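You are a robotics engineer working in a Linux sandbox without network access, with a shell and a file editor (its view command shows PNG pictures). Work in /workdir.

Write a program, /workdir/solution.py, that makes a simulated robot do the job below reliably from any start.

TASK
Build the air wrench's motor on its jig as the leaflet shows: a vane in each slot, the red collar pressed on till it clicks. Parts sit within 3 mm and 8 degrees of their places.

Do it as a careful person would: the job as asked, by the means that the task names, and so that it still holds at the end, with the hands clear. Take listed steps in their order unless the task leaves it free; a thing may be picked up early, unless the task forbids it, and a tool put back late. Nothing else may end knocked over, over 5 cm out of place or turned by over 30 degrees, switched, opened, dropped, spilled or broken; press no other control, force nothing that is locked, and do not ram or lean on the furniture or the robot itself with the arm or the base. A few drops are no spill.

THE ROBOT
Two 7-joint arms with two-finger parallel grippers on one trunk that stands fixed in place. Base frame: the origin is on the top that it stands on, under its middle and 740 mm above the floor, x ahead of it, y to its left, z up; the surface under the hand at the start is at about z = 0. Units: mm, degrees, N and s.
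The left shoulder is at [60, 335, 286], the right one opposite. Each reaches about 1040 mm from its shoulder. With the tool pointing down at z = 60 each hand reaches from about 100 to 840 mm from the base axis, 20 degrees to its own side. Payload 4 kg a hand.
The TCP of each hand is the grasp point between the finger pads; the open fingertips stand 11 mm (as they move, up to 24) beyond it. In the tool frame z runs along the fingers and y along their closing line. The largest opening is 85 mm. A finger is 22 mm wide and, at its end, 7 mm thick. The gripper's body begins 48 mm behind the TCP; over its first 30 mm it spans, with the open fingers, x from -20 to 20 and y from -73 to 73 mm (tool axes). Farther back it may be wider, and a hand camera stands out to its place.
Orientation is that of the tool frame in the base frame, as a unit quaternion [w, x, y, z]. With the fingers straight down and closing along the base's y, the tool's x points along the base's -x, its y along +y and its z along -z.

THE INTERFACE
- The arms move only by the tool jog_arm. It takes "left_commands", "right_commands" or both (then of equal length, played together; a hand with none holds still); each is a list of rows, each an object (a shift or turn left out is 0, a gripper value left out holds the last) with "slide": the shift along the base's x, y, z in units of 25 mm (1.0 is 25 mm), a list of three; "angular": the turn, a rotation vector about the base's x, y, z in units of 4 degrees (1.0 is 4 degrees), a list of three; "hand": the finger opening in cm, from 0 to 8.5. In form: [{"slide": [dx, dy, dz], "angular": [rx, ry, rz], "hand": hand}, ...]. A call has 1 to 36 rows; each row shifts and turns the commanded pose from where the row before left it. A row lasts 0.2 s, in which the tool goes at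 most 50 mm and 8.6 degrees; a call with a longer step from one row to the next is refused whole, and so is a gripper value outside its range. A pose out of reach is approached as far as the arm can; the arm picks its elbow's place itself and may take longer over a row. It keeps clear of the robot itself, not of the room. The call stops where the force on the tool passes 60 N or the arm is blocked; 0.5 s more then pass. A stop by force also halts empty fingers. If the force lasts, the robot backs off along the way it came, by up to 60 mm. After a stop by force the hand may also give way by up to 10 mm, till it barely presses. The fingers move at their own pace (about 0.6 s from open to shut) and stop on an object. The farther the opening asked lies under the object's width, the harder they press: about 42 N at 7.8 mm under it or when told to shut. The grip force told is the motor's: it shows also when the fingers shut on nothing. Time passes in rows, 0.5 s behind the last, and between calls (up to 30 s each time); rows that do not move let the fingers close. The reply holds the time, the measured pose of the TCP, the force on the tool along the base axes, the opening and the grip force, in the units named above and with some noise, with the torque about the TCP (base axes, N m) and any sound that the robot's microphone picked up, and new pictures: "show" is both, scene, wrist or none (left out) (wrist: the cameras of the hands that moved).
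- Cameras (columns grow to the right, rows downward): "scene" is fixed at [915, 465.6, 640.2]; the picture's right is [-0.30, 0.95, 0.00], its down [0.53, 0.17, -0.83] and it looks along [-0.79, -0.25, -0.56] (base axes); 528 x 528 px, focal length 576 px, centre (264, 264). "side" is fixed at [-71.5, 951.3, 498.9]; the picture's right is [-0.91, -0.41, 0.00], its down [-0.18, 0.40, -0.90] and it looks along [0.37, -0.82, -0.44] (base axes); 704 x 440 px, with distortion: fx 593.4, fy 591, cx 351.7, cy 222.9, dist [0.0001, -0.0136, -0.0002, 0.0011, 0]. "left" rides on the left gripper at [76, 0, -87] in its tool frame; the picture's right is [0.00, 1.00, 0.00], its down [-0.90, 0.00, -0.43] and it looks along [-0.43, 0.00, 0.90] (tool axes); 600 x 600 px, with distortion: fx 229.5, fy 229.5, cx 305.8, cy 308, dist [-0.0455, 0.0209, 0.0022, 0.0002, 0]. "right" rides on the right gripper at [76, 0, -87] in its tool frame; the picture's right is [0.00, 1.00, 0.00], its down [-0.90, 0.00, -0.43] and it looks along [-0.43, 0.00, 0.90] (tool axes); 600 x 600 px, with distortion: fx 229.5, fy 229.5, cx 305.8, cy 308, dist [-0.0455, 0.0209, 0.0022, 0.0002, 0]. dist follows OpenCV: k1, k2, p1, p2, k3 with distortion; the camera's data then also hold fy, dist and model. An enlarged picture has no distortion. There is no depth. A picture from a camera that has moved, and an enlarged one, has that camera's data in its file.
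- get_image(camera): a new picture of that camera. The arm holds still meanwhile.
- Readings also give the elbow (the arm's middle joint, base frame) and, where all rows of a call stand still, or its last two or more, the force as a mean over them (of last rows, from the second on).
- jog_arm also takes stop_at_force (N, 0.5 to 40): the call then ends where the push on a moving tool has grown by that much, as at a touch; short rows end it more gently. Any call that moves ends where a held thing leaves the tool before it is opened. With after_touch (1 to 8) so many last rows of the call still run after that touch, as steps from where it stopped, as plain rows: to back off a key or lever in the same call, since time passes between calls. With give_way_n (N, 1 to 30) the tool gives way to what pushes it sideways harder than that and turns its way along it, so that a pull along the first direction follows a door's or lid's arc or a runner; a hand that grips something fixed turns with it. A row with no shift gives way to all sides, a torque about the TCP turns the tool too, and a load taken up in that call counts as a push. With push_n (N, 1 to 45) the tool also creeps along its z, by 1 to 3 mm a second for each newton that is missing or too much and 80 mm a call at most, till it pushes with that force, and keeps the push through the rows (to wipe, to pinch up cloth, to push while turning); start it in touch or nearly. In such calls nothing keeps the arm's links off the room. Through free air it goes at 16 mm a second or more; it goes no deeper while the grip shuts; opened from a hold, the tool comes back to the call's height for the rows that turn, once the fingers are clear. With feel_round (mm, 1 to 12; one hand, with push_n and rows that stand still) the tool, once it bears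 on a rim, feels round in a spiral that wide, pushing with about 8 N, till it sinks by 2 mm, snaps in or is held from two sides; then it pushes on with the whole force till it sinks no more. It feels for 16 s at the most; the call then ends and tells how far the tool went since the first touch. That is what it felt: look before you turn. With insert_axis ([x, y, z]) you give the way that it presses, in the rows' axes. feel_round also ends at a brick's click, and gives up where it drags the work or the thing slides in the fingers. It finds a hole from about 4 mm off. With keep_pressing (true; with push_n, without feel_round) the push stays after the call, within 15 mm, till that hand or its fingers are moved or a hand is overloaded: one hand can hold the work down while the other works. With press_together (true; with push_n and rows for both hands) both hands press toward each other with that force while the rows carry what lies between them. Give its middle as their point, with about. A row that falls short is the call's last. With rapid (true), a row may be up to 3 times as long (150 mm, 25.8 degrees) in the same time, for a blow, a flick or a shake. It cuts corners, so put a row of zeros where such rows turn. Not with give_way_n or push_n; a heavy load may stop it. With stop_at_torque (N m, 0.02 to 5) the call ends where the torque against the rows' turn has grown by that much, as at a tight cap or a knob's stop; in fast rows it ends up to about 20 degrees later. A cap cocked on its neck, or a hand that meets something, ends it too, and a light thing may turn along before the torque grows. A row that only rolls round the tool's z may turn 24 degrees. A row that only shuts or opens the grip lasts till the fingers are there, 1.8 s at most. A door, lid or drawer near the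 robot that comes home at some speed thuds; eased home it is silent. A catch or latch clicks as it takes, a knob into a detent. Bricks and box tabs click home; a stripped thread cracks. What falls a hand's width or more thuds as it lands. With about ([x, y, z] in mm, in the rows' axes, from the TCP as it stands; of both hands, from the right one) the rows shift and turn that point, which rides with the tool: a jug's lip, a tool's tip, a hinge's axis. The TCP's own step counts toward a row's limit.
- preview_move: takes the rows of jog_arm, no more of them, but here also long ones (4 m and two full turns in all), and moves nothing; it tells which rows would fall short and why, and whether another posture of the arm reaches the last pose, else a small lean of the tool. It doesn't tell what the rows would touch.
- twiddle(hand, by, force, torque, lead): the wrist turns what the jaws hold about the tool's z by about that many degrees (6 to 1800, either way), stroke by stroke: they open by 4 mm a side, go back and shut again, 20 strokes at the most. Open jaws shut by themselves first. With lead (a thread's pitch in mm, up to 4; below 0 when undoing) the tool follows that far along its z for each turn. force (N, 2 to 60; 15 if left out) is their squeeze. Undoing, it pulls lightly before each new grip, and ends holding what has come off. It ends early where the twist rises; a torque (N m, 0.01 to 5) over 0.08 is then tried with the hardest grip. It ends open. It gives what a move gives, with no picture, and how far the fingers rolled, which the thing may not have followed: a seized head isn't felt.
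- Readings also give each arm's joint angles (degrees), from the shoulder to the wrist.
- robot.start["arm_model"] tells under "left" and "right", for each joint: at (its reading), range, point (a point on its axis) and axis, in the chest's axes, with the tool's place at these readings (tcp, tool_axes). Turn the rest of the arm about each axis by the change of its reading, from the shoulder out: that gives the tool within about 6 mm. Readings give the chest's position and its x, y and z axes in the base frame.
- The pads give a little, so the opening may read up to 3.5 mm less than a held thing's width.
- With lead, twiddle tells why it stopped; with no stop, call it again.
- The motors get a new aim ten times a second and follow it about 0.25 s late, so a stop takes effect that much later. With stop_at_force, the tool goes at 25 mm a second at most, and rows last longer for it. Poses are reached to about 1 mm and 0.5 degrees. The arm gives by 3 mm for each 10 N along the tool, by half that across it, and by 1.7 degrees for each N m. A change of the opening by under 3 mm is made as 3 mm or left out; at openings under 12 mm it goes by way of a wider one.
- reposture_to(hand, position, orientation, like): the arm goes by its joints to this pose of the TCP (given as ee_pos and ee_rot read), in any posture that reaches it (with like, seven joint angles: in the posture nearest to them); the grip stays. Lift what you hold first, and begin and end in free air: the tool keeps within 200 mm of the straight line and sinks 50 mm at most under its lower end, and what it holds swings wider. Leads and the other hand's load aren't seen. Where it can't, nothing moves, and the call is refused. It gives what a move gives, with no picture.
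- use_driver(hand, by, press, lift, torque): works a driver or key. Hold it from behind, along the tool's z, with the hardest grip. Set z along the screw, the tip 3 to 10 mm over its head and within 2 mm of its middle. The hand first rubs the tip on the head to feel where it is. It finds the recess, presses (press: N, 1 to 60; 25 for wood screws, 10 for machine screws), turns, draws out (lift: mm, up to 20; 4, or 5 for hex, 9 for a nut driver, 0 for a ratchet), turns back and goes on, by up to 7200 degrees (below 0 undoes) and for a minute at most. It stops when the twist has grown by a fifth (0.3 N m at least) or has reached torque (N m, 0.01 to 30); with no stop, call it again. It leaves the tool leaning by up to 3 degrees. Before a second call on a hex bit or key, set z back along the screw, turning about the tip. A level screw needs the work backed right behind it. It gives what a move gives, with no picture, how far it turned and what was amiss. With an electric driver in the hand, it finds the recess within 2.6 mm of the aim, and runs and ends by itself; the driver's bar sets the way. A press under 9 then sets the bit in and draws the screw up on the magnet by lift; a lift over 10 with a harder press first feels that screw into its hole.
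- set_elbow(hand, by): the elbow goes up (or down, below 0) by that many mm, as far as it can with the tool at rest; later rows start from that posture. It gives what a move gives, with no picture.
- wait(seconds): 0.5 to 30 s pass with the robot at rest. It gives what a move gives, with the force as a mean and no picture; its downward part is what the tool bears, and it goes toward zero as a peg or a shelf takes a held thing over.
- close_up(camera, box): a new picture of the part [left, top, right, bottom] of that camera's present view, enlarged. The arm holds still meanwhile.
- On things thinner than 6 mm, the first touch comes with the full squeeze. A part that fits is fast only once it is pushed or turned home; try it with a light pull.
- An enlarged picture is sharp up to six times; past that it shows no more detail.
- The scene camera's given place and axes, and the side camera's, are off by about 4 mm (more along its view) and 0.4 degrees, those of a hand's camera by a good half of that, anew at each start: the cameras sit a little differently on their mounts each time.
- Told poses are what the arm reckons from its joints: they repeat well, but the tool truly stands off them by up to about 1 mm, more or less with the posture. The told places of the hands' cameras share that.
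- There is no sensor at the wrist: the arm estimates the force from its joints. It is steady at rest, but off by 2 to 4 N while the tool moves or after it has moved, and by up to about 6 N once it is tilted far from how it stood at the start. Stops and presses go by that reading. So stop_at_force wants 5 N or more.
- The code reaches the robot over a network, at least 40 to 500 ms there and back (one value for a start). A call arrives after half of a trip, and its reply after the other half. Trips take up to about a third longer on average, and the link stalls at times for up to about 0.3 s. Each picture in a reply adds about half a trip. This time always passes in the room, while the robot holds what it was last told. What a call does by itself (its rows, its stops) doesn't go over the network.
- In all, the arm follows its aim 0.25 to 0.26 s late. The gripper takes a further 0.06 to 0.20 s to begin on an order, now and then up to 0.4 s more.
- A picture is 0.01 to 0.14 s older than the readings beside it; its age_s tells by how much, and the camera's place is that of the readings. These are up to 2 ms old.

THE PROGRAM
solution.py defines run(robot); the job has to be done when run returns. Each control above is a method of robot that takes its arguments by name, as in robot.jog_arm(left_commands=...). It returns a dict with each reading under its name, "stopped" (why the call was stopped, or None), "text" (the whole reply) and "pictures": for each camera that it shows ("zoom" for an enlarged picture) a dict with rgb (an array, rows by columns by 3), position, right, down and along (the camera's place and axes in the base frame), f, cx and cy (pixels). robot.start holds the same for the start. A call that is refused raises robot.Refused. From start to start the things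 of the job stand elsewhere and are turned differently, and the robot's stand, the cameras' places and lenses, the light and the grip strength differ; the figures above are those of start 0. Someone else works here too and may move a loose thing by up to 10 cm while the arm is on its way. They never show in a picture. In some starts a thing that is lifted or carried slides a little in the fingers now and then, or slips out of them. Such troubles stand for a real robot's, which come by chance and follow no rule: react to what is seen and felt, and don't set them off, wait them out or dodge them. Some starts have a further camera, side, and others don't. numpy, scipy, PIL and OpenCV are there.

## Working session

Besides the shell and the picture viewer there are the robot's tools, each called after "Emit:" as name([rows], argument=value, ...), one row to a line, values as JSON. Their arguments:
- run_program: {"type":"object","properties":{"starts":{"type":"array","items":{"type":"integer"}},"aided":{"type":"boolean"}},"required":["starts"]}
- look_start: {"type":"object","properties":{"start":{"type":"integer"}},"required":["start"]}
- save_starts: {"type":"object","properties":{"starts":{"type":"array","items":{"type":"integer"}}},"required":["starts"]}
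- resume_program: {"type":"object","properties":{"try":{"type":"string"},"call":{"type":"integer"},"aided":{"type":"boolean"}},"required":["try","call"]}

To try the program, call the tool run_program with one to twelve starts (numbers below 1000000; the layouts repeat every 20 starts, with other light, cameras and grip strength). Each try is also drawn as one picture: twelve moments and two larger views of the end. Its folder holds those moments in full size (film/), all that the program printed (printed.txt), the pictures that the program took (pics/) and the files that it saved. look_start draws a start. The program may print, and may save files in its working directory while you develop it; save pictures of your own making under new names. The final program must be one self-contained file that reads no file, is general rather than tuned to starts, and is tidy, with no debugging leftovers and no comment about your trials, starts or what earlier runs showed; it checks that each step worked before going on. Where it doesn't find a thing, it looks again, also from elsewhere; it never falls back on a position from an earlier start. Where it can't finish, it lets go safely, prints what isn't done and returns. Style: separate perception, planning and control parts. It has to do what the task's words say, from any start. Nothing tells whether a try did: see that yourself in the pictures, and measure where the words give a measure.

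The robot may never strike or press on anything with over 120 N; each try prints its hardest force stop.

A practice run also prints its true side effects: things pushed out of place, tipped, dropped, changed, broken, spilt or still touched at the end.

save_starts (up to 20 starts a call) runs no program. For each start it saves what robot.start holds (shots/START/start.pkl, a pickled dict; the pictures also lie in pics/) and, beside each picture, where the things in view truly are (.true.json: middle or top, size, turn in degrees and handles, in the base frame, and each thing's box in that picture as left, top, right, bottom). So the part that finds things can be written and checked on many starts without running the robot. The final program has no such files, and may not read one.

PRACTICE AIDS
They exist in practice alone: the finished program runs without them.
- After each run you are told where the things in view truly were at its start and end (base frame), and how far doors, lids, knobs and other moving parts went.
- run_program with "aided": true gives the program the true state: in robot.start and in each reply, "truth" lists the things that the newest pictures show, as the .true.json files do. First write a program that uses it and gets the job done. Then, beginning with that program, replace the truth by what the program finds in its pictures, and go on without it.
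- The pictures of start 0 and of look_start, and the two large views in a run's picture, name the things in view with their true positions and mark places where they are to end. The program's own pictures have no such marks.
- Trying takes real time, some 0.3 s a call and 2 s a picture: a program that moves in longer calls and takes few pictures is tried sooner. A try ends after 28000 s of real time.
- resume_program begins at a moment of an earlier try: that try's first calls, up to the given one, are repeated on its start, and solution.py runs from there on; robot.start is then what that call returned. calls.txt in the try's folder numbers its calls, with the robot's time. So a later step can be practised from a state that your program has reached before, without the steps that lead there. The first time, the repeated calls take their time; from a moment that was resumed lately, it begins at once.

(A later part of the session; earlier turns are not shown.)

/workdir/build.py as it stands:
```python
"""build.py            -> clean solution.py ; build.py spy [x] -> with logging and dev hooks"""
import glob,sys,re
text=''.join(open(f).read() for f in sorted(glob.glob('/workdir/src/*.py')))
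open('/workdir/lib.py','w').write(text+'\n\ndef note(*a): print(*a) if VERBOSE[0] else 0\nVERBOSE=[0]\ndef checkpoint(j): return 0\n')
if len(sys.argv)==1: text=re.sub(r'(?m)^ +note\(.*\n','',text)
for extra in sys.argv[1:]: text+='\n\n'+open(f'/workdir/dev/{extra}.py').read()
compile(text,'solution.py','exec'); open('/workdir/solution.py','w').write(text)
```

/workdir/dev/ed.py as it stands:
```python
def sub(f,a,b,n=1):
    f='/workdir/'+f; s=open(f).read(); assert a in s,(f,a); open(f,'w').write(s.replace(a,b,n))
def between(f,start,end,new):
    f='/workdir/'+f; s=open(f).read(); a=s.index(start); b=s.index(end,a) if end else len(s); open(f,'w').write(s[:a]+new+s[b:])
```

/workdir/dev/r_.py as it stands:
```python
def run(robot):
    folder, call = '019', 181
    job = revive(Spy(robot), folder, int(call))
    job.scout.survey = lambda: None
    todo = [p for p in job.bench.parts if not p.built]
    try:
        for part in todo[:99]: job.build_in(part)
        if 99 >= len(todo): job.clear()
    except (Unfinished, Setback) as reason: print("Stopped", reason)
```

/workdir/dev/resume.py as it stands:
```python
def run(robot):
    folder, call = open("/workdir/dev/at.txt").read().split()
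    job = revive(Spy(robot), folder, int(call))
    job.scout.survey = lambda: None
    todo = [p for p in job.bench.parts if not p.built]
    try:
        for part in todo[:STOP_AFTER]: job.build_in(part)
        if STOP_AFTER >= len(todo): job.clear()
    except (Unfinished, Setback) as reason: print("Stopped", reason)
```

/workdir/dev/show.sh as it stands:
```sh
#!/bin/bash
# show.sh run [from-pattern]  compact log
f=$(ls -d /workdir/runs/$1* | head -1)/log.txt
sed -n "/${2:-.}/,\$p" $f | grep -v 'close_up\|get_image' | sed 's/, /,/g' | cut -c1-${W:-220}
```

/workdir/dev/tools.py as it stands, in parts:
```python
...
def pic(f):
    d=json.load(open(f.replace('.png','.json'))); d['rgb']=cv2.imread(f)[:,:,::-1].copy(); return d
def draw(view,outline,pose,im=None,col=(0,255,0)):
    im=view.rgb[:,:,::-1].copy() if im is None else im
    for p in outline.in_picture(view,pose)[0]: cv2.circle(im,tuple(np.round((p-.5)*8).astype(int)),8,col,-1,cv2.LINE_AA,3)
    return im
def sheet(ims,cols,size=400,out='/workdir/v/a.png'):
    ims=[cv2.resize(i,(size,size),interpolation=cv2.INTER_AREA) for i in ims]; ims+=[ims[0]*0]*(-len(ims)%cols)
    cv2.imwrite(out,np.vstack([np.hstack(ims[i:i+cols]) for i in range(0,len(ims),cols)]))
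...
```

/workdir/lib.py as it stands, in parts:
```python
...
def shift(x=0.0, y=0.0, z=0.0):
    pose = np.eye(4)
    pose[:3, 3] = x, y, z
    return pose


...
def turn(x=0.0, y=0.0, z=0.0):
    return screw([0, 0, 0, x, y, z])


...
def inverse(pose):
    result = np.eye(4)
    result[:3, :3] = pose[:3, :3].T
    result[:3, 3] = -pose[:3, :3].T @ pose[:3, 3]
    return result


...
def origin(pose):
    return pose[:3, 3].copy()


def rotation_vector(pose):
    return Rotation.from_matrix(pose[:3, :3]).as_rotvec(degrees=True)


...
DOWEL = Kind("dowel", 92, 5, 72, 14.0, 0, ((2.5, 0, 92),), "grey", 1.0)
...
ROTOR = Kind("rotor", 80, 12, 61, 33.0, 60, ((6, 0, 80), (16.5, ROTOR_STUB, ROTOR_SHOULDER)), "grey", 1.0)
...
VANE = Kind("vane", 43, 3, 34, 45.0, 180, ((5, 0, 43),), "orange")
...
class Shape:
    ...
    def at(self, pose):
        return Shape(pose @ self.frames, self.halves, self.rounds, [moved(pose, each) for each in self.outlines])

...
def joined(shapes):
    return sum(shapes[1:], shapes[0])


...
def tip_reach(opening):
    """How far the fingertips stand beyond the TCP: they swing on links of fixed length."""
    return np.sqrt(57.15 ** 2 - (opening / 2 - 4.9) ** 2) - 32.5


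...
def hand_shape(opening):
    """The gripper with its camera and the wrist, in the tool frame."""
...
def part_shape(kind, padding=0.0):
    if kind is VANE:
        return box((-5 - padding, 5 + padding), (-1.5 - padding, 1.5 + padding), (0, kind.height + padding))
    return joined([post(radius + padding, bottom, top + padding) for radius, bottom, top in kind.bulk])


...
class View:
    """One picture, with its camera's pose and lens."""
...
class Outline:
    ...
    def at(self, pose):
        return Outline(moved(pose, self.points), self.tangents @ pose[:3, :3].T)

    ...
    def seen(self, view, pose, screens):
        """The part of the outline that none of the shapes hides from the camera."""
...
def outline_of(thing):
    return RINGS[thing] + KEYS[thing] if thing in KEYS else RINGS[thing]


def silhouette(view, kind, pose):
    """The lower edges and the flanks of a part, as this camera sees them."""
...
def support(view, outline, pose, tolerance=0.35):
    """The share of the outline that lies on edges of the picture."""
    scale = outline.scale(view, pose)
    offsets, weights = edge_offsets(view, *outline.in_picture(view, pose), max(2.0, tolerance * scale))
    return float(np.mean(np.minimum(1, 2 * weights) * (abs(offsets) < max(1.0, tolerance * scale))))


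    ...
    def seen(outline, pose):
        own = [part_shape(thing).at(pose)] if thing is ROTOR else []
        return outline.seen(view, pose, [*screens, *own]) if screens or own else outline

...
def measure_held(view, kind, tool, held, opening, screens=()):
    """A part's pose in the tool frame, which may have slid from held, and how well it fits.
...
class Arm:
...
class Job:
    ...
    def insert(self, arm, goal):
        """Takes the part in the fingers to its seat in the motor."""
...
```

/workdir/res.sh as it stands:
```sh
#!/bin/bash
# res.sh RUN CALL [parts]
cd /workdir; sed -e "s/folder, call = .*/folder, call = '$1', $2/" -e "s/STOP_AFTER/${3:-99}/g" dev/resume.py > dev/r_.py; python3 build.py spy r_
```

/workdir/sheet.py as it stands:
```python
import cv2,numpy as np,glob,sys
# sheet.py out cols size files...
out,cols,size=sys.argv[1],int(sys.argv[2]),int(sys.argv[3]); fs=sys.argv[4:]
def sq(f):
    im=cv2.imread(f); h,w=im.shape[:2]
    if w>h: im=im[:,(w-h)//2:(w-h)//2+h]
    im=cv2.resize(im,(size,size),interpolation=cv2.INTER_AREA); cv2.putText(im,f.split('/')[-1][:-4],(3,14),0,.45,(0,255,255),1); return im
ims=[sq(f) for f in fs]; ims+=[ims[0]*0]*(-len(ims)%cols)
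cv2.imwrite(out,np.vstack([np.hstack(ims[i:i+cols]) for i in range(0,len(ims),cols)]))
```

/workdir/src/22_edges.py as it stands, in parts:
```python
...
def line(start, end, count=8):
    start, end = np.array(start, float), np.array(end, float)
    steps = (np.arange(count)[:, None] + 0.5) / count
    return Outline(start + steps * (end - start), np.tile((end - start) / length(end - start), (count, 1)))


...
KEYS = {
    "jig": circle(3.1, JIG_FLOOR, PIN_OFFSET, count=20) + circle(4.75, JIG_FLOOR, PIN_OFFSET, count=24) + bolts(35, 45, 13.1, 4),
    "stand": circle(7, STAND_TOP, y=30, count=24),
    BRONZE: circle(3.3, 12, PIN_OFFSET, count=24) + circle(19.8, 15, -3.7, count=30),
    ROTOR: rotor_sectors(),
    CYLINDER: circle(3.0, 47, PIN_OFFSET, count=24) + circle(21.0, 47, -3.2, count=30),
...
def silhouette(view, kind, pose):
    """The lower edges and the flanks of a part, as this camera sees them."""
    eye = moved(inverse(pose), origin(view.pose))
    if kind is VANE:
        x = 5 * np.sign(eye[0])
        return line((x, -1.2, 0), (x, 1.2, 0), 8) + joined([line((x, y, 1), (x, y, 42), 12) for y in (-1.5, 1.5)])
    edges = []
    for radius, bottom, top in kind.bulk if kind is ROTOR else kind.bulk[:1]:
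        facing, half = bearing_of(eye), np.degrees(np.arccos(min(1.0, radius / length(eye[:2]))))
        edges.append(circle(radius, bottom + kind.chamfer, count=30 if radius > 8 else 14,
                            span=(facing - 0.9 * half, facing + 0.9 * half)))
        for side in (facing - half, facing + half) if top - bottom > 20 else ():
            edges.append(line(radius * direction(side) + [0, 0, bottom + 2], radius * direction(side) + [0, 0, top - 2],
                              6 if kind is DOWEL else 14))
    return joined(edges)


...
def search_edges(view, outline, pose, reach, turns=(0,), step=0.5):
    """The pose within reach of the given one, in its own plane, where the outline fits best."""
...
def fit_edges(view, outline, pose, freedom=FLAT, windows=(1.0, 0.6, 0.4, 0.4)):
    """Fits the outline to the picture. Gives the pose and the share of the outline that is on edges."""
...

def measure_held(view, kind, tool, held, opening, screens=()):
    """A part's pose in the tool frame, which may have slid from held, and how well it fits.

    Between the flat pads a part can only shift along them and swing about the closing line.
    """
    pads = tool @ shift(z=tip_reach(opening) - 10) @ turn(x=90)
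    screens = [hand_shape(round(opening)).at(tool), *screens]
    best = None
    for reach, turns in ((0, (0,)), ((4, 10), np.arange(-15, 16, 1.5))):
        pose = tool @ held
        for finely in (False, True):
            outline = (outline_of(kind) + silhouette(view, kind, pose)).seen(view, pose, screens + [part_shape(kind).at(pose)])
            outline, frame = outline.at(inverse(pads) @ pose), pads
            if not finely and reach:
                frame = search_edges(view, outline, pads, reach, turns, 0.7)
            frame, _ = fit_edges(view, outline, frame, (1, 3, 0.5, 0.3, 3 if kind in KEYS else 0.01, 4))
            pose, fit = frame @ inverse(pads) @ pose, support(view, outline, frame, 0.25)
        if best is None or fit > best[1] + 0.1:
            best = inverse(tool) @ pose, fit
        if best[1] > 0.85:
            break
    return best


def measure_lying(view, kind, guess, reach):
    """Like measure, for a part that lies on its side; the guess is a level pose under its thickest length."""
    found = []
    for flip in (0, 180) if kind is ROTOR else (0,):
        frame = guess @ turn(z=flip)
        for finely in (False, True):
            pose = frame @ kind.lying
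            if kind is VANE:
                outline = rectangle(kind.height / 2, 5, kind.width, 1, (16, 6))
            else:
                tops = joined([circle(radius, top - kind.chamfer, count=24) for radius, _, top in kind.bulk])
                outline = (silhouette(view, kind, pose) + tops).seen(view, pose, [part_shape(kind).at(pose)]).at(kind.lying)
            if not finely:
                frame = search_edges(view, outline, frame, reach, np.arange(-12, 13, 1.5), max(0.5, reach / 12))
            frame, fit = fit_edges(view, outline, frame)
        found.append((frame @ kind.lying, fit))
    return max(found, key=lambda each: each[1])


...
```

```bash
cd /workdir && W=190 dev/show.sh 020 | head -120
```

```text
== cylinder 0.0 @181 cpu 1 [('long dow',268.0,11.0,60.0,-89.0,1),('bronze e',245.0,10.0,38.0,-90.0,0),('slotted ',245.0,11.0,73.0,91.0,0)]
plan right 6.5 lean 0 goal [244.44  10.58  42.  ]
  #183 t270.1 l n28   [91.6,694.0,220.1] F [-2.3,-1.5,1.0] w 21.2 q [-38,20,62,110,-20,62,-37]  
  #184 t273.8 reposture_to  [92.0,694.1,220.3] q [-85,14,0,108,0,59,-61] 
  #186 t282.6 r n36  7.2 [386.8,-171.6,176.6] F [1.8,-1.3,-1.0] w 72.4 q [27,17,1,113,0,50,-59]  
  #187 t287.6 r n18  7.2 [215.1,353.4,156.1] F [3.0,-1.0,0.9] w 72.4 q [75,67,-10,20,9,92,-53]  
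  #188 t288.4 r n1   [214.5,353.7,152.6] F [-0.1,0.8,0.2] w 72.4 q [76,67,-10,21,10,92,-53]  
  #189 t290.4 r n3   [215.6,354.2,75.1] F [3.0,-0.9,0.5] w 72.4 q [75,69,-10,31,10,80,-54]  
confirm [215.99 354.47   0.  ] -140.04 was [215.1  353.85   0.  ] -139.05 fit 0.99 colours 1.0
  #192 t292.2 r n4   [215.6,354.8,67.1] F [-0.8,0.2,-0.7] w 72.4 q [75,70,-10,31,10,80,-55]  
  #193 t294.7 r n9 {'stop_at_force': 7.0}  [215.8,354.4,42.9] F [1.7,0.1,0.3] w 72.4 q [75,71,-10,33,10,77,-55]  
  #194 t296.4 r n1  0.0 [216.0,354.2,43.2] F [0.4,0.9,0.0] w 58.0 q [75,71,-10,33,9,77,-55]  
  #195 t298.0 r n4   [215.5,354.7,62.1] F [2.7,-0.8,-3.6] w 58.0 q [75,70,-10,32,9,79,-55]  
  #197 t303.4 r n23   [304.5,-5.6,170.1] F [2.5,-2.1,-5.1] w 58.0 q [19,31,-49,105,28,57,85]  
  #198 t304.8 set_elbow 20.53 [303.4,-5.4,170.4] q [29,26,-33,105,18,54,95] 
  #199 t305.7 r n1   [303.5,-5.6,164.7] F [0.6,-1.5,-5.1] w 58.0 q [30,27,-33,106,18,53,94]  
hold [-0.72  0.08 44.79] moved [-0.84  0.08  1.59] [ 0.09 -0.46 -0.23] fit 1.0 at [304.38  -5.82 119.92] 0.73
mark bronze end plate [0.4  0.01 0.  ] -3.62 fit 0.9
mark rotor [0.53 0.07 0.  ] 1.05 fit 0.91
mark dowel [0.55 0.63 0.  ] 0.0 fit 1.0
  #204 t308.6 r n6   [244.7,12.8,164.7] F [2.8,-0.1,-5.6] w 58.0 q [36,25,-34,109,17,51,83]  
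  #205 t310.0 r n4   [244.0,12.7,153.4] F [1.6,-2.8,-4.3] w 58.0 q [37,26,-33,110,18,49,82]  
  #206 t311.8 r n6 {'stop_at_force': 7.0}  [244.3,12.7,146.0] F [0.3,-1.0,-4.5] w 58.0 q [38,27,-33,110,18,48,82]  
hold [-0.54 -0.01 44.75] moved [ 0.17 -0.1  -0.04] [0.02 0.02 0.23] fit 0.99 at [244.56  12.65 101.25] 0.1
  #208 t314.3 r n8 {'stop_at_force': 7.0}  [245.5,11.0,138.6] F [1.7,-0.4,-5.4] w 58.0 q [38,27,-32,111,19,47,82]  
  #209 t315.9 r n5 {'stop_at_force': 7.0}  [245.2,10.8,135.7] F [1.0,0.2,-3.6] w 58.0 q [38,28,-32,111,19,46,81]  
  #210 t317.8 r n6 {'stop_at_force': 7.0}  [244.9,10.8,128.6] F [0.5,-0.5,-3.6] w 58.0 q [38,28,-32,112,20,45,81]  
hold [-0.66 -0.15 44.86] moved [-0.12 -0.14  0.11] [-0.01  0.01  0.01] fit 1.0 at [245.23  10.58  83.73] 0.09
  #212 t319.8 r n6 {'stop_at_force': 7.0}  [244.5,10.8,120.7] F [1.9,-1.4,-5.3] w 58.0 q [39,29,-31,112,21,44,80]  
  #213 t323.0 r n13 {'stop_at_force': 7.0}  [244.2,11.2,91.4] F [0.7,-0.8,-4.5] w 58.0 q [40,32,-29,114,24,39,78]  
  #214 t324.9 r n5 {'stop_at_force': 7.0}  [244.6,11.1,88.3] F [0.6,-1.5,-0.6] w 58.0 q [41,33,-29,114,24,38,77] stopped in row 5 (right hand): TOUCH 
hold [ 0.41 -0.17 44.56] moved [ 1.07 -0.01 -0.3 ] [0.25 2.35 0.67] fit 0.9 at [243.91  11.2   43.74] 2.3
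  #216 t326.6 r n4 {'stop_at_force': 7.0}  [243.3,11.0,86.4] F [3.2,0.6,-5.4] w 58.0 q [44,32,-27,116,26,37,74]  
lowered [244.31  11.01  41.85] [244.84  10.59  42.  ]
  #217 t327.6 r n1  6.7 [243.2,10.5,86.9] F [1.5,-1.8,-0.7] w 67.6 q [44,32,-27,116,26,37,74]  
  #218 t329.7 r n7   [242.8,10.3,145.9] F [0.7,-0.5,1.8] w 67.6 q [39,26,-32,112,21,47,80]  
seat [-0.94  0.3  -0.74] [0.16 0.18 0.31] fit 0.97
== vane 30 @219 cpu 2 [('long dow',268.0,9.0,60.0,-89.0,1),('bronze e',245.0,10.0,38.0,-90.0,0),('slotted ',245.0,11.0,73.0,91.0,0),('motor cy',245.0,10.0,66.0,-92.0,0)]
plan left 26.8 lean 0 goal [254.48  16.4   74.5 ]
  #221 t337.7 r n29   [88.8,-692.9,221.4] F [0.9,-2.8,0.6] w 67.6 q [-63,14,28,109,-8,59,89]  
  #222 t339.7 reposture_to  [89.0,-692.8,220.0] q [-84,13,2,108,-1,58,82] 
  #224 t347.7 l n36  1.7 [443.2,99.7,169.6] F [-0.7,0.2,-0.3] w 17.2 q [0,36,-48,97,30,61,-34]  
  #225 t351.1 l n14  1.7 [199.5,-267.5,149.9] F [-1.6,-0.7,-2.4] w 17.2 q [57,59,-53,59,44,80,-11]  
  #226 t351.9 l n1   [199.2,-267.2,152.5] F [-0.5,-0.6,-0.1] w 17.2 q [57,58,-53,59,44,80,-11]  
  #227 t353.8 set_elbow 45.7 [199.2,-267.1,152.7] q [66,51,-26,60,21,73,1] 
  #228 t354.9 l n2   [198.7,-266.6,89.5] F [0.2,-0.8,-0.8] w 17.2 q [66,55,-25,64,22,65,-1]  
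confirm [ 200.09 -260.73    8.  ] -269.73 was [ 199.11 -260.      8.  ] -269.88 fit 0.9 colours 1.0
  #231 t356.8 l n4   [199.9,-267.3,81.8] F [-0.6,-2.1,0.5] w 17.2 q [66,56,-25,65,23,64,-1]  
  #232 t358.8 l n7 {'stop_at_force': 7.0}  [199.9,-268.0,67.1] F [-0.6,-0.3,-0.4] w 17.2 q [66,57,-24,65,23,62,-1]  
  #233 t360.0 l n1  0.0 [199.9,-268.1,67.1] F [-2.0,-1.1,-0.3] w 2.8 q [66,57,-25,65,23,63,0]  
  #234 t361.5 l n4   [200.0,-267.3,88.1] F [0.9,0.3,0.0] w 2.8 q [66,55,-25,64,22,65,0]  
  #236 t366.2 l n20   [225.6,-0.0,187.3] F [-0.4,-0.4,0.4] w 2.8 q [64,16,0,111,0,52,-93]  
  #237 t367.1 l n1   [225.9,-0.2,181.0] F [0.7,1.1,-0.3] w 2.8 q [64,17,0,112,0,51,-93]  
hold [-11.62  -0.54  65.72] moved [-4.34 -0.54  6.61] [1.5  1.27 0.  ] fit 0.86 at [215.59  -5.59 115.28] 1.97
mark rotor [ 0.32 -0.2   0.  ] 0.92 fit 0.89
  #240 t369.5 l n6   [265.0,25.0,180.8] F [-1.2,-0.2,-0.9] w 2.8 q [56,16,2,113,-2,49,-84]  
  #241 t371.1 l n5   [265.6,24.2,157.0] F [0.0,0.3,-1.4] w 2.8 q [56,19,1,115,-3,45,-83]  
  #242 t372.9 l n6 {'stop_at_force': 7.0}  [265.5,24.2,149.4] F [-0.6,0.4,0.3] w 2.8 q [56,19,1,116,-3,43,-83]  
  #243 t374.3 l n6 {'stop_at_force': 7.0}  [265.5,23.9,148.0] F [-0.9,0.1,1.7] w 2.8 q [55,20,1,116,-3,43,-83] stopped in row 4 (left hand): TOUCH 
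  #244 t375.8 l n5 {'stop_at_force': 7.0}  [265.8,23.4,148.0] F [-0.9,-0.2,0.4] w 2.8 q [56,20,1,116,-2,43,-83] stopped in row 4 (left hand): TOUCH 
  #245 t377.0 l n6 {'stop_at_force': 7.0}  [266.0,23.8,148.0] F [1.1,0.6,1.5] w 2.8 q [56,20,1,116,-3,43,-82] stopped in row 3 (left hand): TOUCH 
  #246 t378.2 l n6 {'stop_at_force': 7.0}  [266.2,23.8,148.0] F [1.0,-0.1,1.8] w 3.2 q [56,20,1,116,-3,43,-82] stopped in row 3 (left hand): TOUCH 
lowered [255.36  16.28  82.57] [255.11  16.54  74.5 ]
  #247 t379.6 l n4   [265.1,24.2,151.2] F [-0.9,-0.9,0.2] w 2.8 q [56,19,1,116,-3,44,-83]  
  #248 t381.6 l n6   [265.9,24.3,187.7] F [-1.2,-0.5,-0.3] w 2.8 q [56,16,1,112,-2,50,-83]  
SETBACK it sticks on its way down
  #249 t382.8 l n3   [265.8,24.4,187.2] F [-1.2,-0.4,-0.3] w 2.8 q [56,16,1,112,-2,50,-83]  
== vane 30 @249 cpu 3 [('long dow',268.0,9.0,60.0,-89.0,1),('bronze e',245.0,10.0,38.0,-90.0,0),('slotted ',245.0,11.0,73.0,91.0,0),('motor cy',245.0,10.0,66.0,-92.0,0),('fibre va',258.0,20.
  #251 t384.6 l n4   [229.9,4.0,193.2] F [0.7,-0.6,0.0] w 2.8 q [61,15,0,112,-2,51,-91]  
  #252 t385.4 l n1   [230.5,3.6,187.1] F [-0.5,-1.1,-0.3] w 2.8 q [61,16,0,113,-1,50,-91]  
hold [-12.46  -1.04  66.58] moved [-0.84 -0.5   0.86] [ 0.08  0.61 -0.  ] fit 0.89 at [218.86  -3.99 120.79] 0.67
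mark rotor [0.22 0.07 0.  ] 0.84 fit 0.81
  #255 t387.6 l n5   [266.8,25.1,187.3] F [-0.8,0.2,-0.9] w 2.8 q [55,16,1,113,-3,50,-83]  
  #256 t389.4 l n6   [266.9,24.9,157.1] F [-0.9,0.0,-2.0] w 2.8 q [55,18,1,115,-3,44,-83]  
  #257 t391.2 l n6 {'stop_at_force': 7.0}  [266.9,24.6,149.6] F [-2.1,-0.4,1.0] w 2.8 q [55,19,1,116,-3,43,-83]  
  #258 t392.8 l n6 {'stop_at_force': 7.0}  [267.5,24.1,147.7] F [-1.5,0.0,0.6] w 2.8 q [54,20,1,116,-3,43,-82] stopped in row 5 (left hand): TOUCH 
  #259 t394.2 l n5 {'stop_at_force': 7.0}  [266.9,25.0,147.9] F [-2.2,0.1,0.9] w 2.8 q [54,20,1,116,-3,43,-82] stopped in row 4 (left hand): TOUCH 
  #260 t395.5 l n6 {'stop_at_force': 7.0}  [268.1,23.9,147.8] F [-0.6,-0.2,0.3] w 2.8 q [54,20,1,116,-3,43,-82] stopped in row 3 (left hand): TOUCH 
  #261 t396.8 l n6 {'stop_at_force': 7.0}  [267.3,24.5,147.8] F [-0.3,1.3,0.5] w 2.8 q [54,20,1,116,-3,43,-82] stopped in row 4 (left hand): TOUCH 
lowered [255.25  16.32  81.64] [254.89  16.71  74.5 ]
  #262 t398.1 l n3   [267.8,24.7,150.3] F [0.0,-0.5,-1.4] w 2.8 q [54,20,0,116,-4,44,-81]  
  #263 t399.9 l n6   [268.0,24.6,188.0] F [-1.0,0.1,-1.4] w 2.8 q [54,16,1,112,-3,51,-82]  
SETBACK it sticks on its way down
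  #264 t401.1 l n3   [268.1,24.6,188.2] F [-1.0,0.2,-1.3] w 2.8 q [54,16,1,112,-3,51,-82]  
== vane 30 @264 cpu 3 [('long dow',268.0,10.0,60.0,-89.0,1),('bronze e',245.0,10.0,38.0,-90.0,0),('slotted ',245.0,11.0,73.0,91.0,0),('motor cy',245.0,10.0,66.0,-92.0,0),('fibre va',260.0,19
  #266 t402.7 l n4   [231.7,4.6,194.0] F [-1.5,-1.4,-0.7] w 2.8 q [60,15,-1,112,-2,52,-89]  
  #267 t403.5 l n1   [232.4,4.6,187.8] F [-1.1,-0.9,-0.3] w 2.8 q [59,16,-1,112,-2,51,-89]  
hold [-13.74  -0.25  68.51] moved [-1.28  0.79  1.93] [-0.5   1.26  0.  ] fit 0.93 at [218.98  -4.73 119.86] 1.03
mark rotor [0.19 0.06 0.  ] 0.91 fit 0.81
  #270 t405.9 l n6   [269.6,26.3,187.9] F [-1.5,-1.0,1.3] w 2.8 q [53,16,0,112,-4,51,-81]  
  #271 t407.8 l n6   [269.6,26.8,159.2] F [-3.0,-1.0,0.9] w 2.8 q [53,19,0,115,-4,46,-80]  
  #272 t409.6 l n6 {'stop_at_force': 7.0}  [269.7,26.7,152.2] F [-0.8,0.1,-0.7] w 2.8 q [53,20,0,115,-4,44,-80]  
  #273 t411.8 l n6 {'stop_at_force': 7.0}  [270.1,25.9,147.6] F [-0.5,0.6,0.6] w 2.8 q [53,20,0,115,-4,44,-80] stopped in row 6 (left hand): TOUCH 
  #274 t413.6 l n5 {'stop_at_force': 7.0}  [269.8,26.8,147.5] F [-0.9,-0.2,1.4] w 2.8 q [52,20,0,116,-5,44,-78] stopped in row 5 (left hand): TOUCH 
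  #275 t414.9 l n5 {'stop_at_force': 7.0}  [270.1,25.9,147.6] F [-0.7,0.1,0.6] w 2.8 q [52,20,0,115,-4,44,-79] stopped in row 3 (left hand): TOUCH 
  #276 t416.3 l n5 {'stop_at_force': 7.0}  [270.0,25.9,147.5] F [0.2,0.2,0.5] w 2.8 q [52,20,0,115,-4,44,-79] stopped in row 4 (left hand): TOUCH 
lowered [255.52  16.32  79.82] [254.87  16.7   74.5 ]
  #277 t417.6 l n3   [269.5,26.5,150.4] F [-0.2,0.7,0.0] w 2.8 q [52,20,0,115,-4,44,-79]  
  #278 t419.4 l n6   [270.0,26.7,189.7] F [-2.4,0.9,-0.2] w 2.8 q [52,16,0,112,-4,52,-80]  
SETBACK it sticks on its way down
  #279 t420.6 l n3   [270.0,26.6,190.1] F [-2.1,0.9,0.2] w 2.8 q [52,16,0,112,-4,52,-80]  
== vane 30 @279 cpu 4 [('long dow',268.0,10.0,60.0,-89.0,1),('bronze e',245.0,10.0,38.0,-90.0,0),('slotted ',245.0,11.0,73.0,91.0,0),('motor cy',245.0,10.0,66.0,-92.0,0),('fibre va',261.0,21
  #281 t422.2 l n4   [234.3,5.3,196.5] F [-1.6,-0.6,0.3] w 2.8 q [58,15,-2,111,-3,52,-87]  
  #282 t423.0 l n1   [234.5,5.6,190.3] F [-3.2,0.1,1.3] w 2.8 q [58,16,-2,112,-4,51,-87]  
hold [-13.69  -0.87  69.24] moved [ 0.05 -0.62  0.73] [ 0.29  0.12 -0.  ] fit 0.91 at [219.64  -3.65 121.92] 0.22
mark rotor [0.34 0.22 0.  ] 0.86 fit 0.8
  #285 t425.2 l n5   [269.1,26.9,189.6] F [-2.3,0.3,-0.2] w 2.8 q [52,16,0,112,-5,51,-80]  
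  #286 t427.0 l n6   [269.2,27.2,159.3] F [-1.2,0.9,0.0] w 2.8 q [52,19,0,115,-5,46,-80]  
  #287 t428.8 l n6 {'stop_at_force': 7.0}  [269.4,26.2,152.1] F [-0.8,0.1,1.2] w 2.8 q [52,20,0,115,-5,44,-80]  
  #288 t430.7 l n6 {'stop_at_force': 7.0}  [270.2,26.8,147.5] F [-2.3,0.9,6.0] w 2.8 q [52,20,-1,116,-5,44,-79]  
  #289 t431.9 l n6 {'stop_at_force': 7.0}  [270.3,26.5,147.4] F [-1.2,-0.6,1.5] w 2.8 q [52,20,-1,116,-5,44,-79] stopped in row 3 (left hand): TOUCH 
  #290 t433.3 l n4   [269.6,25.7,150.8] F [-1.2,-0.5,0.4] w 2.8 q [52,20,0,115,-4,44,-79]  
  #291 t435.1 l n6   [269.5,25.9,191.0] F [0.9,-1.5,-2.4] w 2.8 q [52,16,0,111,-4,52,-80]  
SETBACK it didn't go in
  #292 t436.4 l n3   [269.5,25.9,190.5] F [0.9,-1.5,-2.2] w 2.8 q [52,16,0,112,-4,52,-80]  
== vane 30 @292 cpu 4 [('long dow',268.0,10.0,60.0,-89.0,1),('bronze e',245.0,10.0,38.0,-90.0,0),('slotted ',245.0,11.0,73.0,91.0,0),('motor cy',245.0,10.0,66.0,-92.0,0),('fibre va',261.0,21
  #294 t437.9 l n4   [234.2,5.8,196.1] F [-0.2,1.3,0.3] w 2.8 q [58,15,-2,112,-3,52,-87]  
  #295 t438.8 l n1   [234.7,5.6,189.4] F [-1.0,-0.9,-0.4] w 2.8 q [57,16,-2,112,-3,51,-87]  
hold [-13.69  -0.76  69.18] moved [ 0.01  0.11 -0.06] [-0.11  0.07 -0.  ] fit 0.91 at [220.21  -3.87 121.03] 0.39
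mark rotor [0.43 0.14 0.  ] 0.78 fit 0.81
```

```bash
cd /workdir && grep -A1 -B1 '#23[0-9] close\|#229 close' runs/020_start3/log.txt | grep close; ls runs/020_start3/pics | head -30
```

```text
  #230 close_up ['pics/269_zoom.png']
  #238 close_up ['pics/278_zoom.png']
  #239 close_up ['pics/279_zoom.png']
215_zoom.json
215_zoom.png
227_zoom.json
227_zoom.png
237_zoom.json
237_zoom.png
238_zoom.json
238_zoom.png
239_zoom.json
239_zoom.png
240_zoom.json
240_zoom.png
244_zoom.json
244_zoom.png
248_zoom.json
248_zoom.png
253_zoom.json
253_zoom.png
257_zoom.json
257_zoom.png
269_zoom.json
269_zoom.png
278_zoom.json
278_zoom.png
279_zoom.json
279_zoom.png
294_zoom.json
294_zoom.png
295_zoom.json
295_zoom.png
```

```bash
cd /workdir && P=runs/020_start3/pics; python3 sheet.py v/a.png 2 600 $P/269_zoom.png $P/278_zoom.png $P/279_zoom.png $P/257_zoom.png
```

```text
(no output)
```

View /workdir/v/a.png

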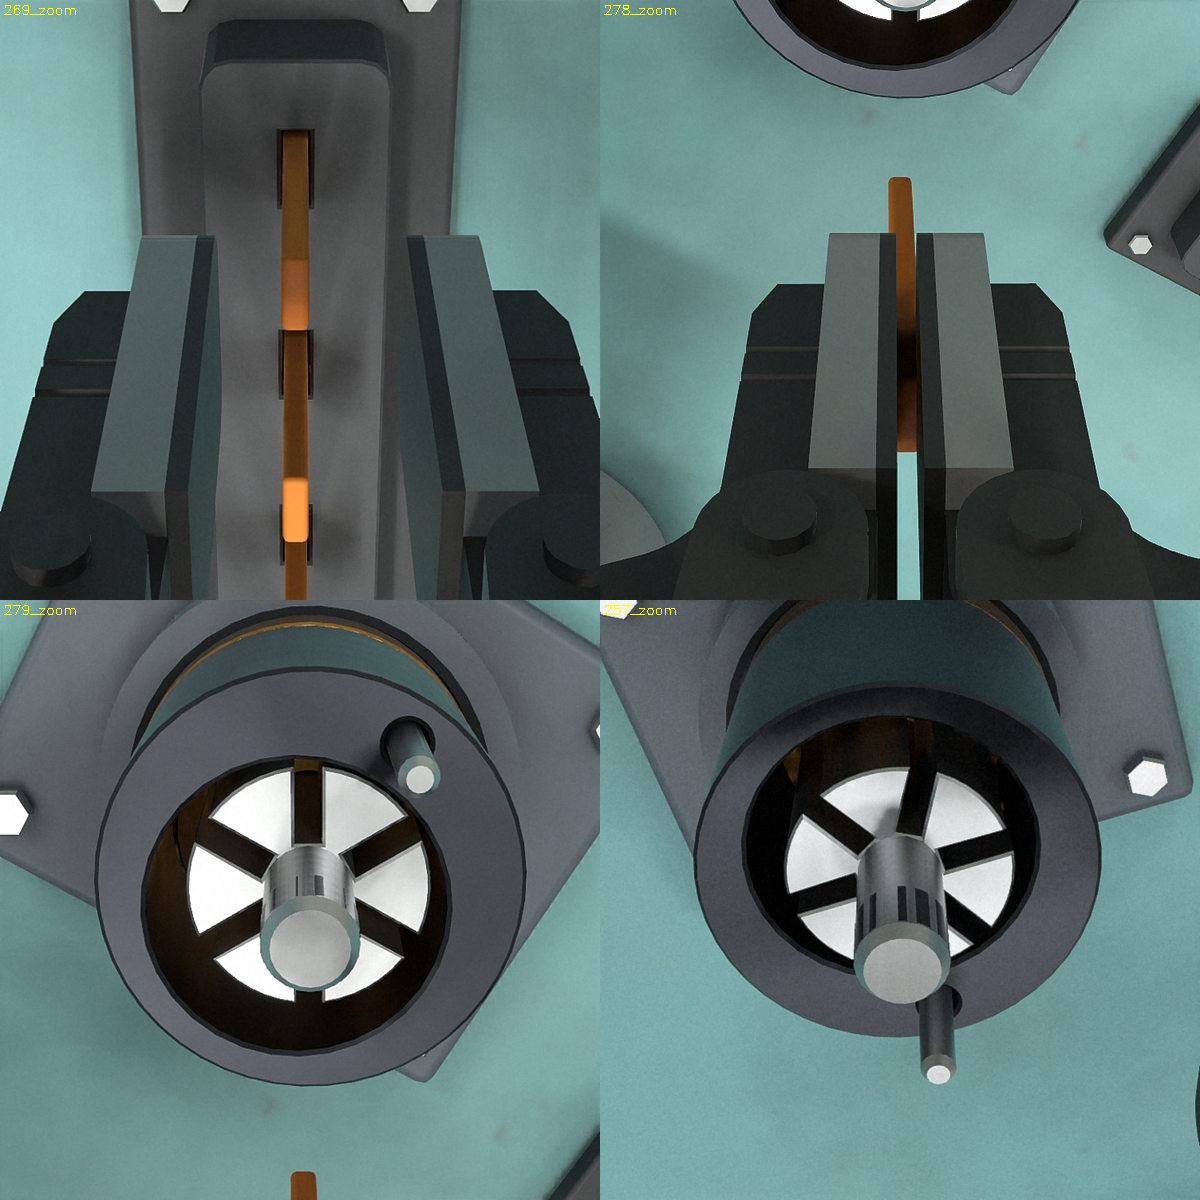

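```bash
cd /workdir && cat > /tmp/h1.py <<'EOF'
import sys,pickle; sys.path.insert(0,'/workdir/dev')
from tools import *
st=pickle.load(open('runs/020_start3/state_0219.pkl','rb'))
d,load,corr,mat=st['arms']['left']
v=View(pic('runs/020_start3/pics/278_zoom.png'),corr,mat)
start=pickle.load(open(st['start'],'rb'))
class R: pass
r=R(); r.start=start; arm=Arm(r,'left')
tool=v.told@inverse(arm.camera.mount)
print(origin(tool), origin(corr), rotation_vector(corr))
held=shift(-7.28,0,59.11)@turn(y=180)
ims=[]
scr=[hand_shape(3).at(tool)]
for h in (held,):
    pose=tool@h
    o=(outline_of(VANE)+silhouette(v,VANE,pose)).seen(v,pose,scr+[part_shape(VANE).at(pose)])
    print(len(o.points), support(v,o,pose,.25))
    ims.append(draw(v,o,pose))
h2,fit=measure_held(v,VANE,tool,held,2.8); print(origin(h2),fit)
pose=tool@h2
o=(outline_of(VANE)+silhouette(v,VANE,pose)).seen(v,pose,scr+[part_shape(VANE).at(pose)])
ims.append(draw(v,o,pose))
ims=[cv2.resize(i[150:500,125:475],(700,700),interpolation=cv2.INTER_CUBIC) for i in ims]
sheet(ims,2,700)
EOF
python3 /tmp/h1.py
```

```text
[225.42  -0.04 181.21] [-1.44  0.72  3.57] [ 0.18 -0.11 -0.04]
60 0.6991284489631653
[-10.75   0.01  65.35] 0.8690255880355835
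```

View /workdir/v/a.png

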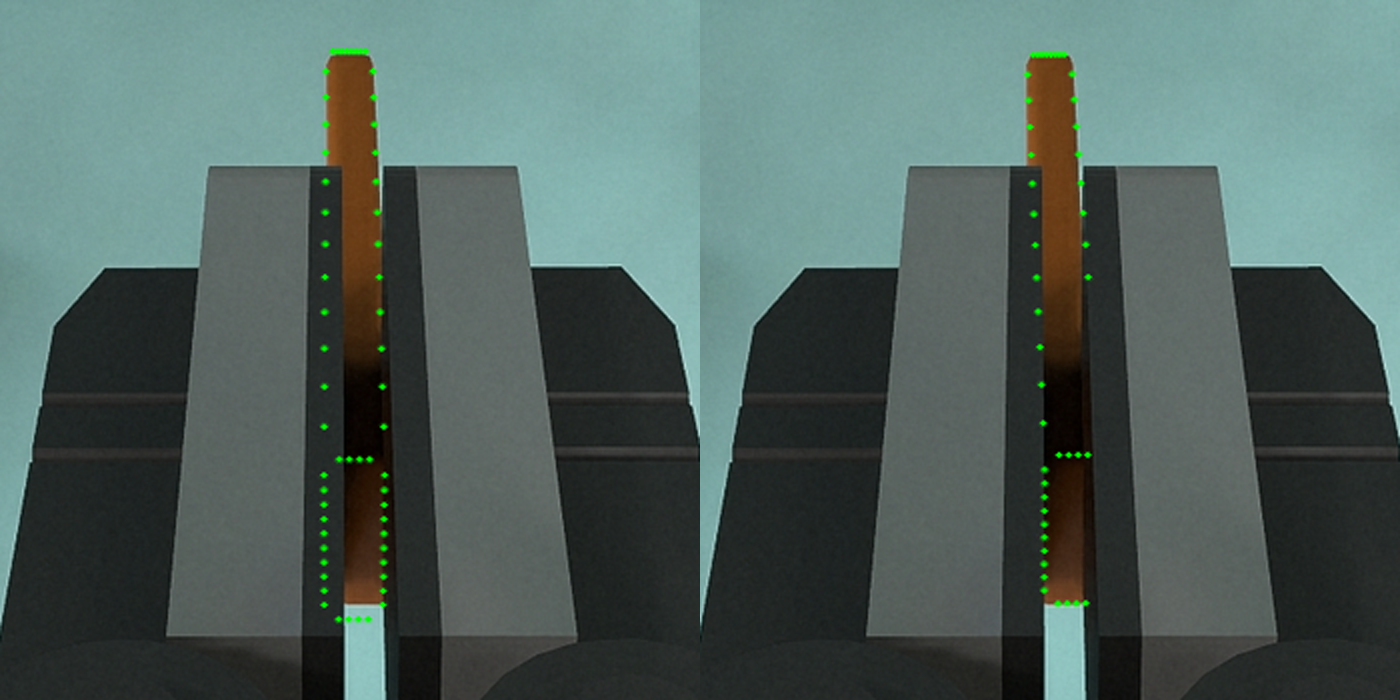

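```bash
cd /workdir && cat > /tmp/e.py <<'EOF'
import sys; sys.path.insert(0,'/workdir/dev')
from ed import *
sub('src/22_edges.py','''        return line((x, -1.2, 0), (x, 1.2, 0), 8) + joined([line((x, y, 1), (x, y, 42), 12) for y in (-1.5, 1.5)])
''','''        return (line((x, -1.0, 0.3), (x, 1.0, 0.3), 12) + line((-x, -0.4, 42.5), (-x, 0.4, 42.5), 8)
                + joined([line((x, y, 1), (x, y, 42), 24) for y in (-1.5, 1.5)]))
''')
between('src/22_edges.py','def measure_held','def measure_lying','''def measure_held(view, kind, tool, held, opening, screens=()):
    """A part's pose in the tool frame, which may have slid from held, and how well it fits.

    Between the flat pads a part can only shift along them and swing about the closing line. A slim
    part doesn't show how far from the camera it is, so it is taken not to shift across the fingers.
    """
    pads = tool @ shift(z=tip_reach(opening) - 10) @ turn(x=90)
    screens = [hand_shape(max(0, round(opening - 2.5))).at(tool), *screens]
    across = 0 if kind in (DOWEL, ROTOR, VANE) else 1
    best = None
    for reach, turns in ((0, (0,)), ((4 * across, 10), np.arange(-15, 16, 1.5))):
        pose = tool @ held
        for finely in (False, True):
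            outline = silhouette(view, kind, pose) if kind is VANE else outline_of(kind) + silhouette(view, kind, pose)
            outline = outline.seen(view, pose, screens + [part_shape(kind).at(pose)]).at(inverse(pads) @ pose)
            frame = search_edges(view, outline, pads, reach, turns, 0.7) if reach and not finely else pads
            frame, _ = fit_edges(view, outline, frame, (across, 3, 0.5, 0.3, 3 if kind in KEYS else 0, 4))
            pose, fit = frame @ inverse(pads) @ pose, support(view, outline, frame, 0.25)
        if best is None or fit > best[1] + 0.1:
            best = inverse(tool) @ pose, fit
        if best[1] > 0.85:
            break
    return best


''')
EOF
python3 /tmp/e.py; python3 build.py; sed -i 's/o=(outline_of(VANE)+silhouette(v,VANE,pose))/o=(silhouette(v,VANE,pose))/; s/hand_shape(3)/hand_shape(0)/; s/print(origin(h2),fit)/print(origin(h2),rotation_vector(h2@inverse(held)),fit)/' /tmp/h1.py; python3 /tmp/h1.py; ./res.sh 020 219
```

```text
[225.42  -0.04 181.21] [-1.44  0.72  3.57] [ 0.18 -0.11 -0.04]
30 0.9333333373069763
[-7.74  0.05 59.84] [ 0.25 -0.6  -0.  ] 1.0
```

Emit:
resume_program(try="020_start3", call=219, aided=true)

```text
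start 3: the program ran to its end; ended at 759 s after 321 calls; force stops 0; side effects: none; picture: runs/021_start3/film.png
truly, at the start (base frame, mm): long dowel middle [315.0, 160.0, 54.0], turned -90.0 degrees; bronze end plate middle [369.0, 336.0, 8.0], turned 65.0 degrees; slotted rotor middle [323.0, -38.0, 40.0], turned 93.0 degrees; motor cylinder middle [216.0, 354.0, 24.0], turned 130.0 degrees; fibre vane middle [200.0, -110.0, 30.0], turned -90.0 degrees; fibre vane middle [200.0, -140.0, 30.0], turned -90.0 degrees; fibre vane middle [200.0, -170.0, 30.0], turned -90.0 degrees; fibre vane middle [200.0, -200.0, 30.0], turned -90.0 degrees; fibre vane middle [200.0, -230.0, 30.0], turned -90.0 degrees; alloy end plate middle [325.0, -339.0, 6.0], turned -102.0 degrees; rotor bearing middle [379.0, 89.0, 4.0], turned -138.0 degrees; snap collar middle [34.0, -212.0, 5.0], turned -56.0 degrees; leaflet middle [533.0, -1.0, 133.0], turned -92.0 degrees; tool oil tin middle [607.0, -550.0, 55.0], turned -76.0 degrees
truly, at the end (base frame, mm): long dowel middle [268.0, 9.0, 60.0], turned -89.0 degrees; bronze end plate middle [245.0, 10.0, 38.0], turned -90.0 degrees; slotted rotor middle [245.0, 10.0, 73.0], turned 90.0 degrees; motor cylinder middle [245.0, 10.0, 66.0], turned -92.0 degrees; fibre vane middle [234.0, 4.0, 67.0], turned -150.0 degrees; fibre vane middle [229.0, 19.0, 67.0], turned 147.0 degrees; fibre vane middle [244.0, -2.0, 67.0], turned -90.0 degrees; fibre vane middle [244.0, 25.0, 67.0], turned 90.0 degrees; fibre vane middle [256.0, 4.0, 67.0], turned -29.0 degrees; fibre vane middle [254.0, 16.0, 67.0], turned 30.0 degrees; alloy end plate middle [245.0, 9.0, 95.0], turned -92.0 degrees; rotor bearing middle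 [245.0, 9.0, 97.0], turned -108.0 degrees; snap collar middle [13.0, -229.0, 5.0], turned -50.0 degrees
vane: it met something as it was put down
vane: it met something as it was put down
collar: the fingers didn't close on it
collar: the fingers didn't close on it
collar: the fingers didn't close on it
collar: the fingers didn't close on it
collar: the fingers didn't close on it
collar: the fingers didn't close on it
collar: the fingers didn't close on it
collar: the fingers didn't close on it
collar: the fingers didn't close on it
Stopped the collar won't go in
```

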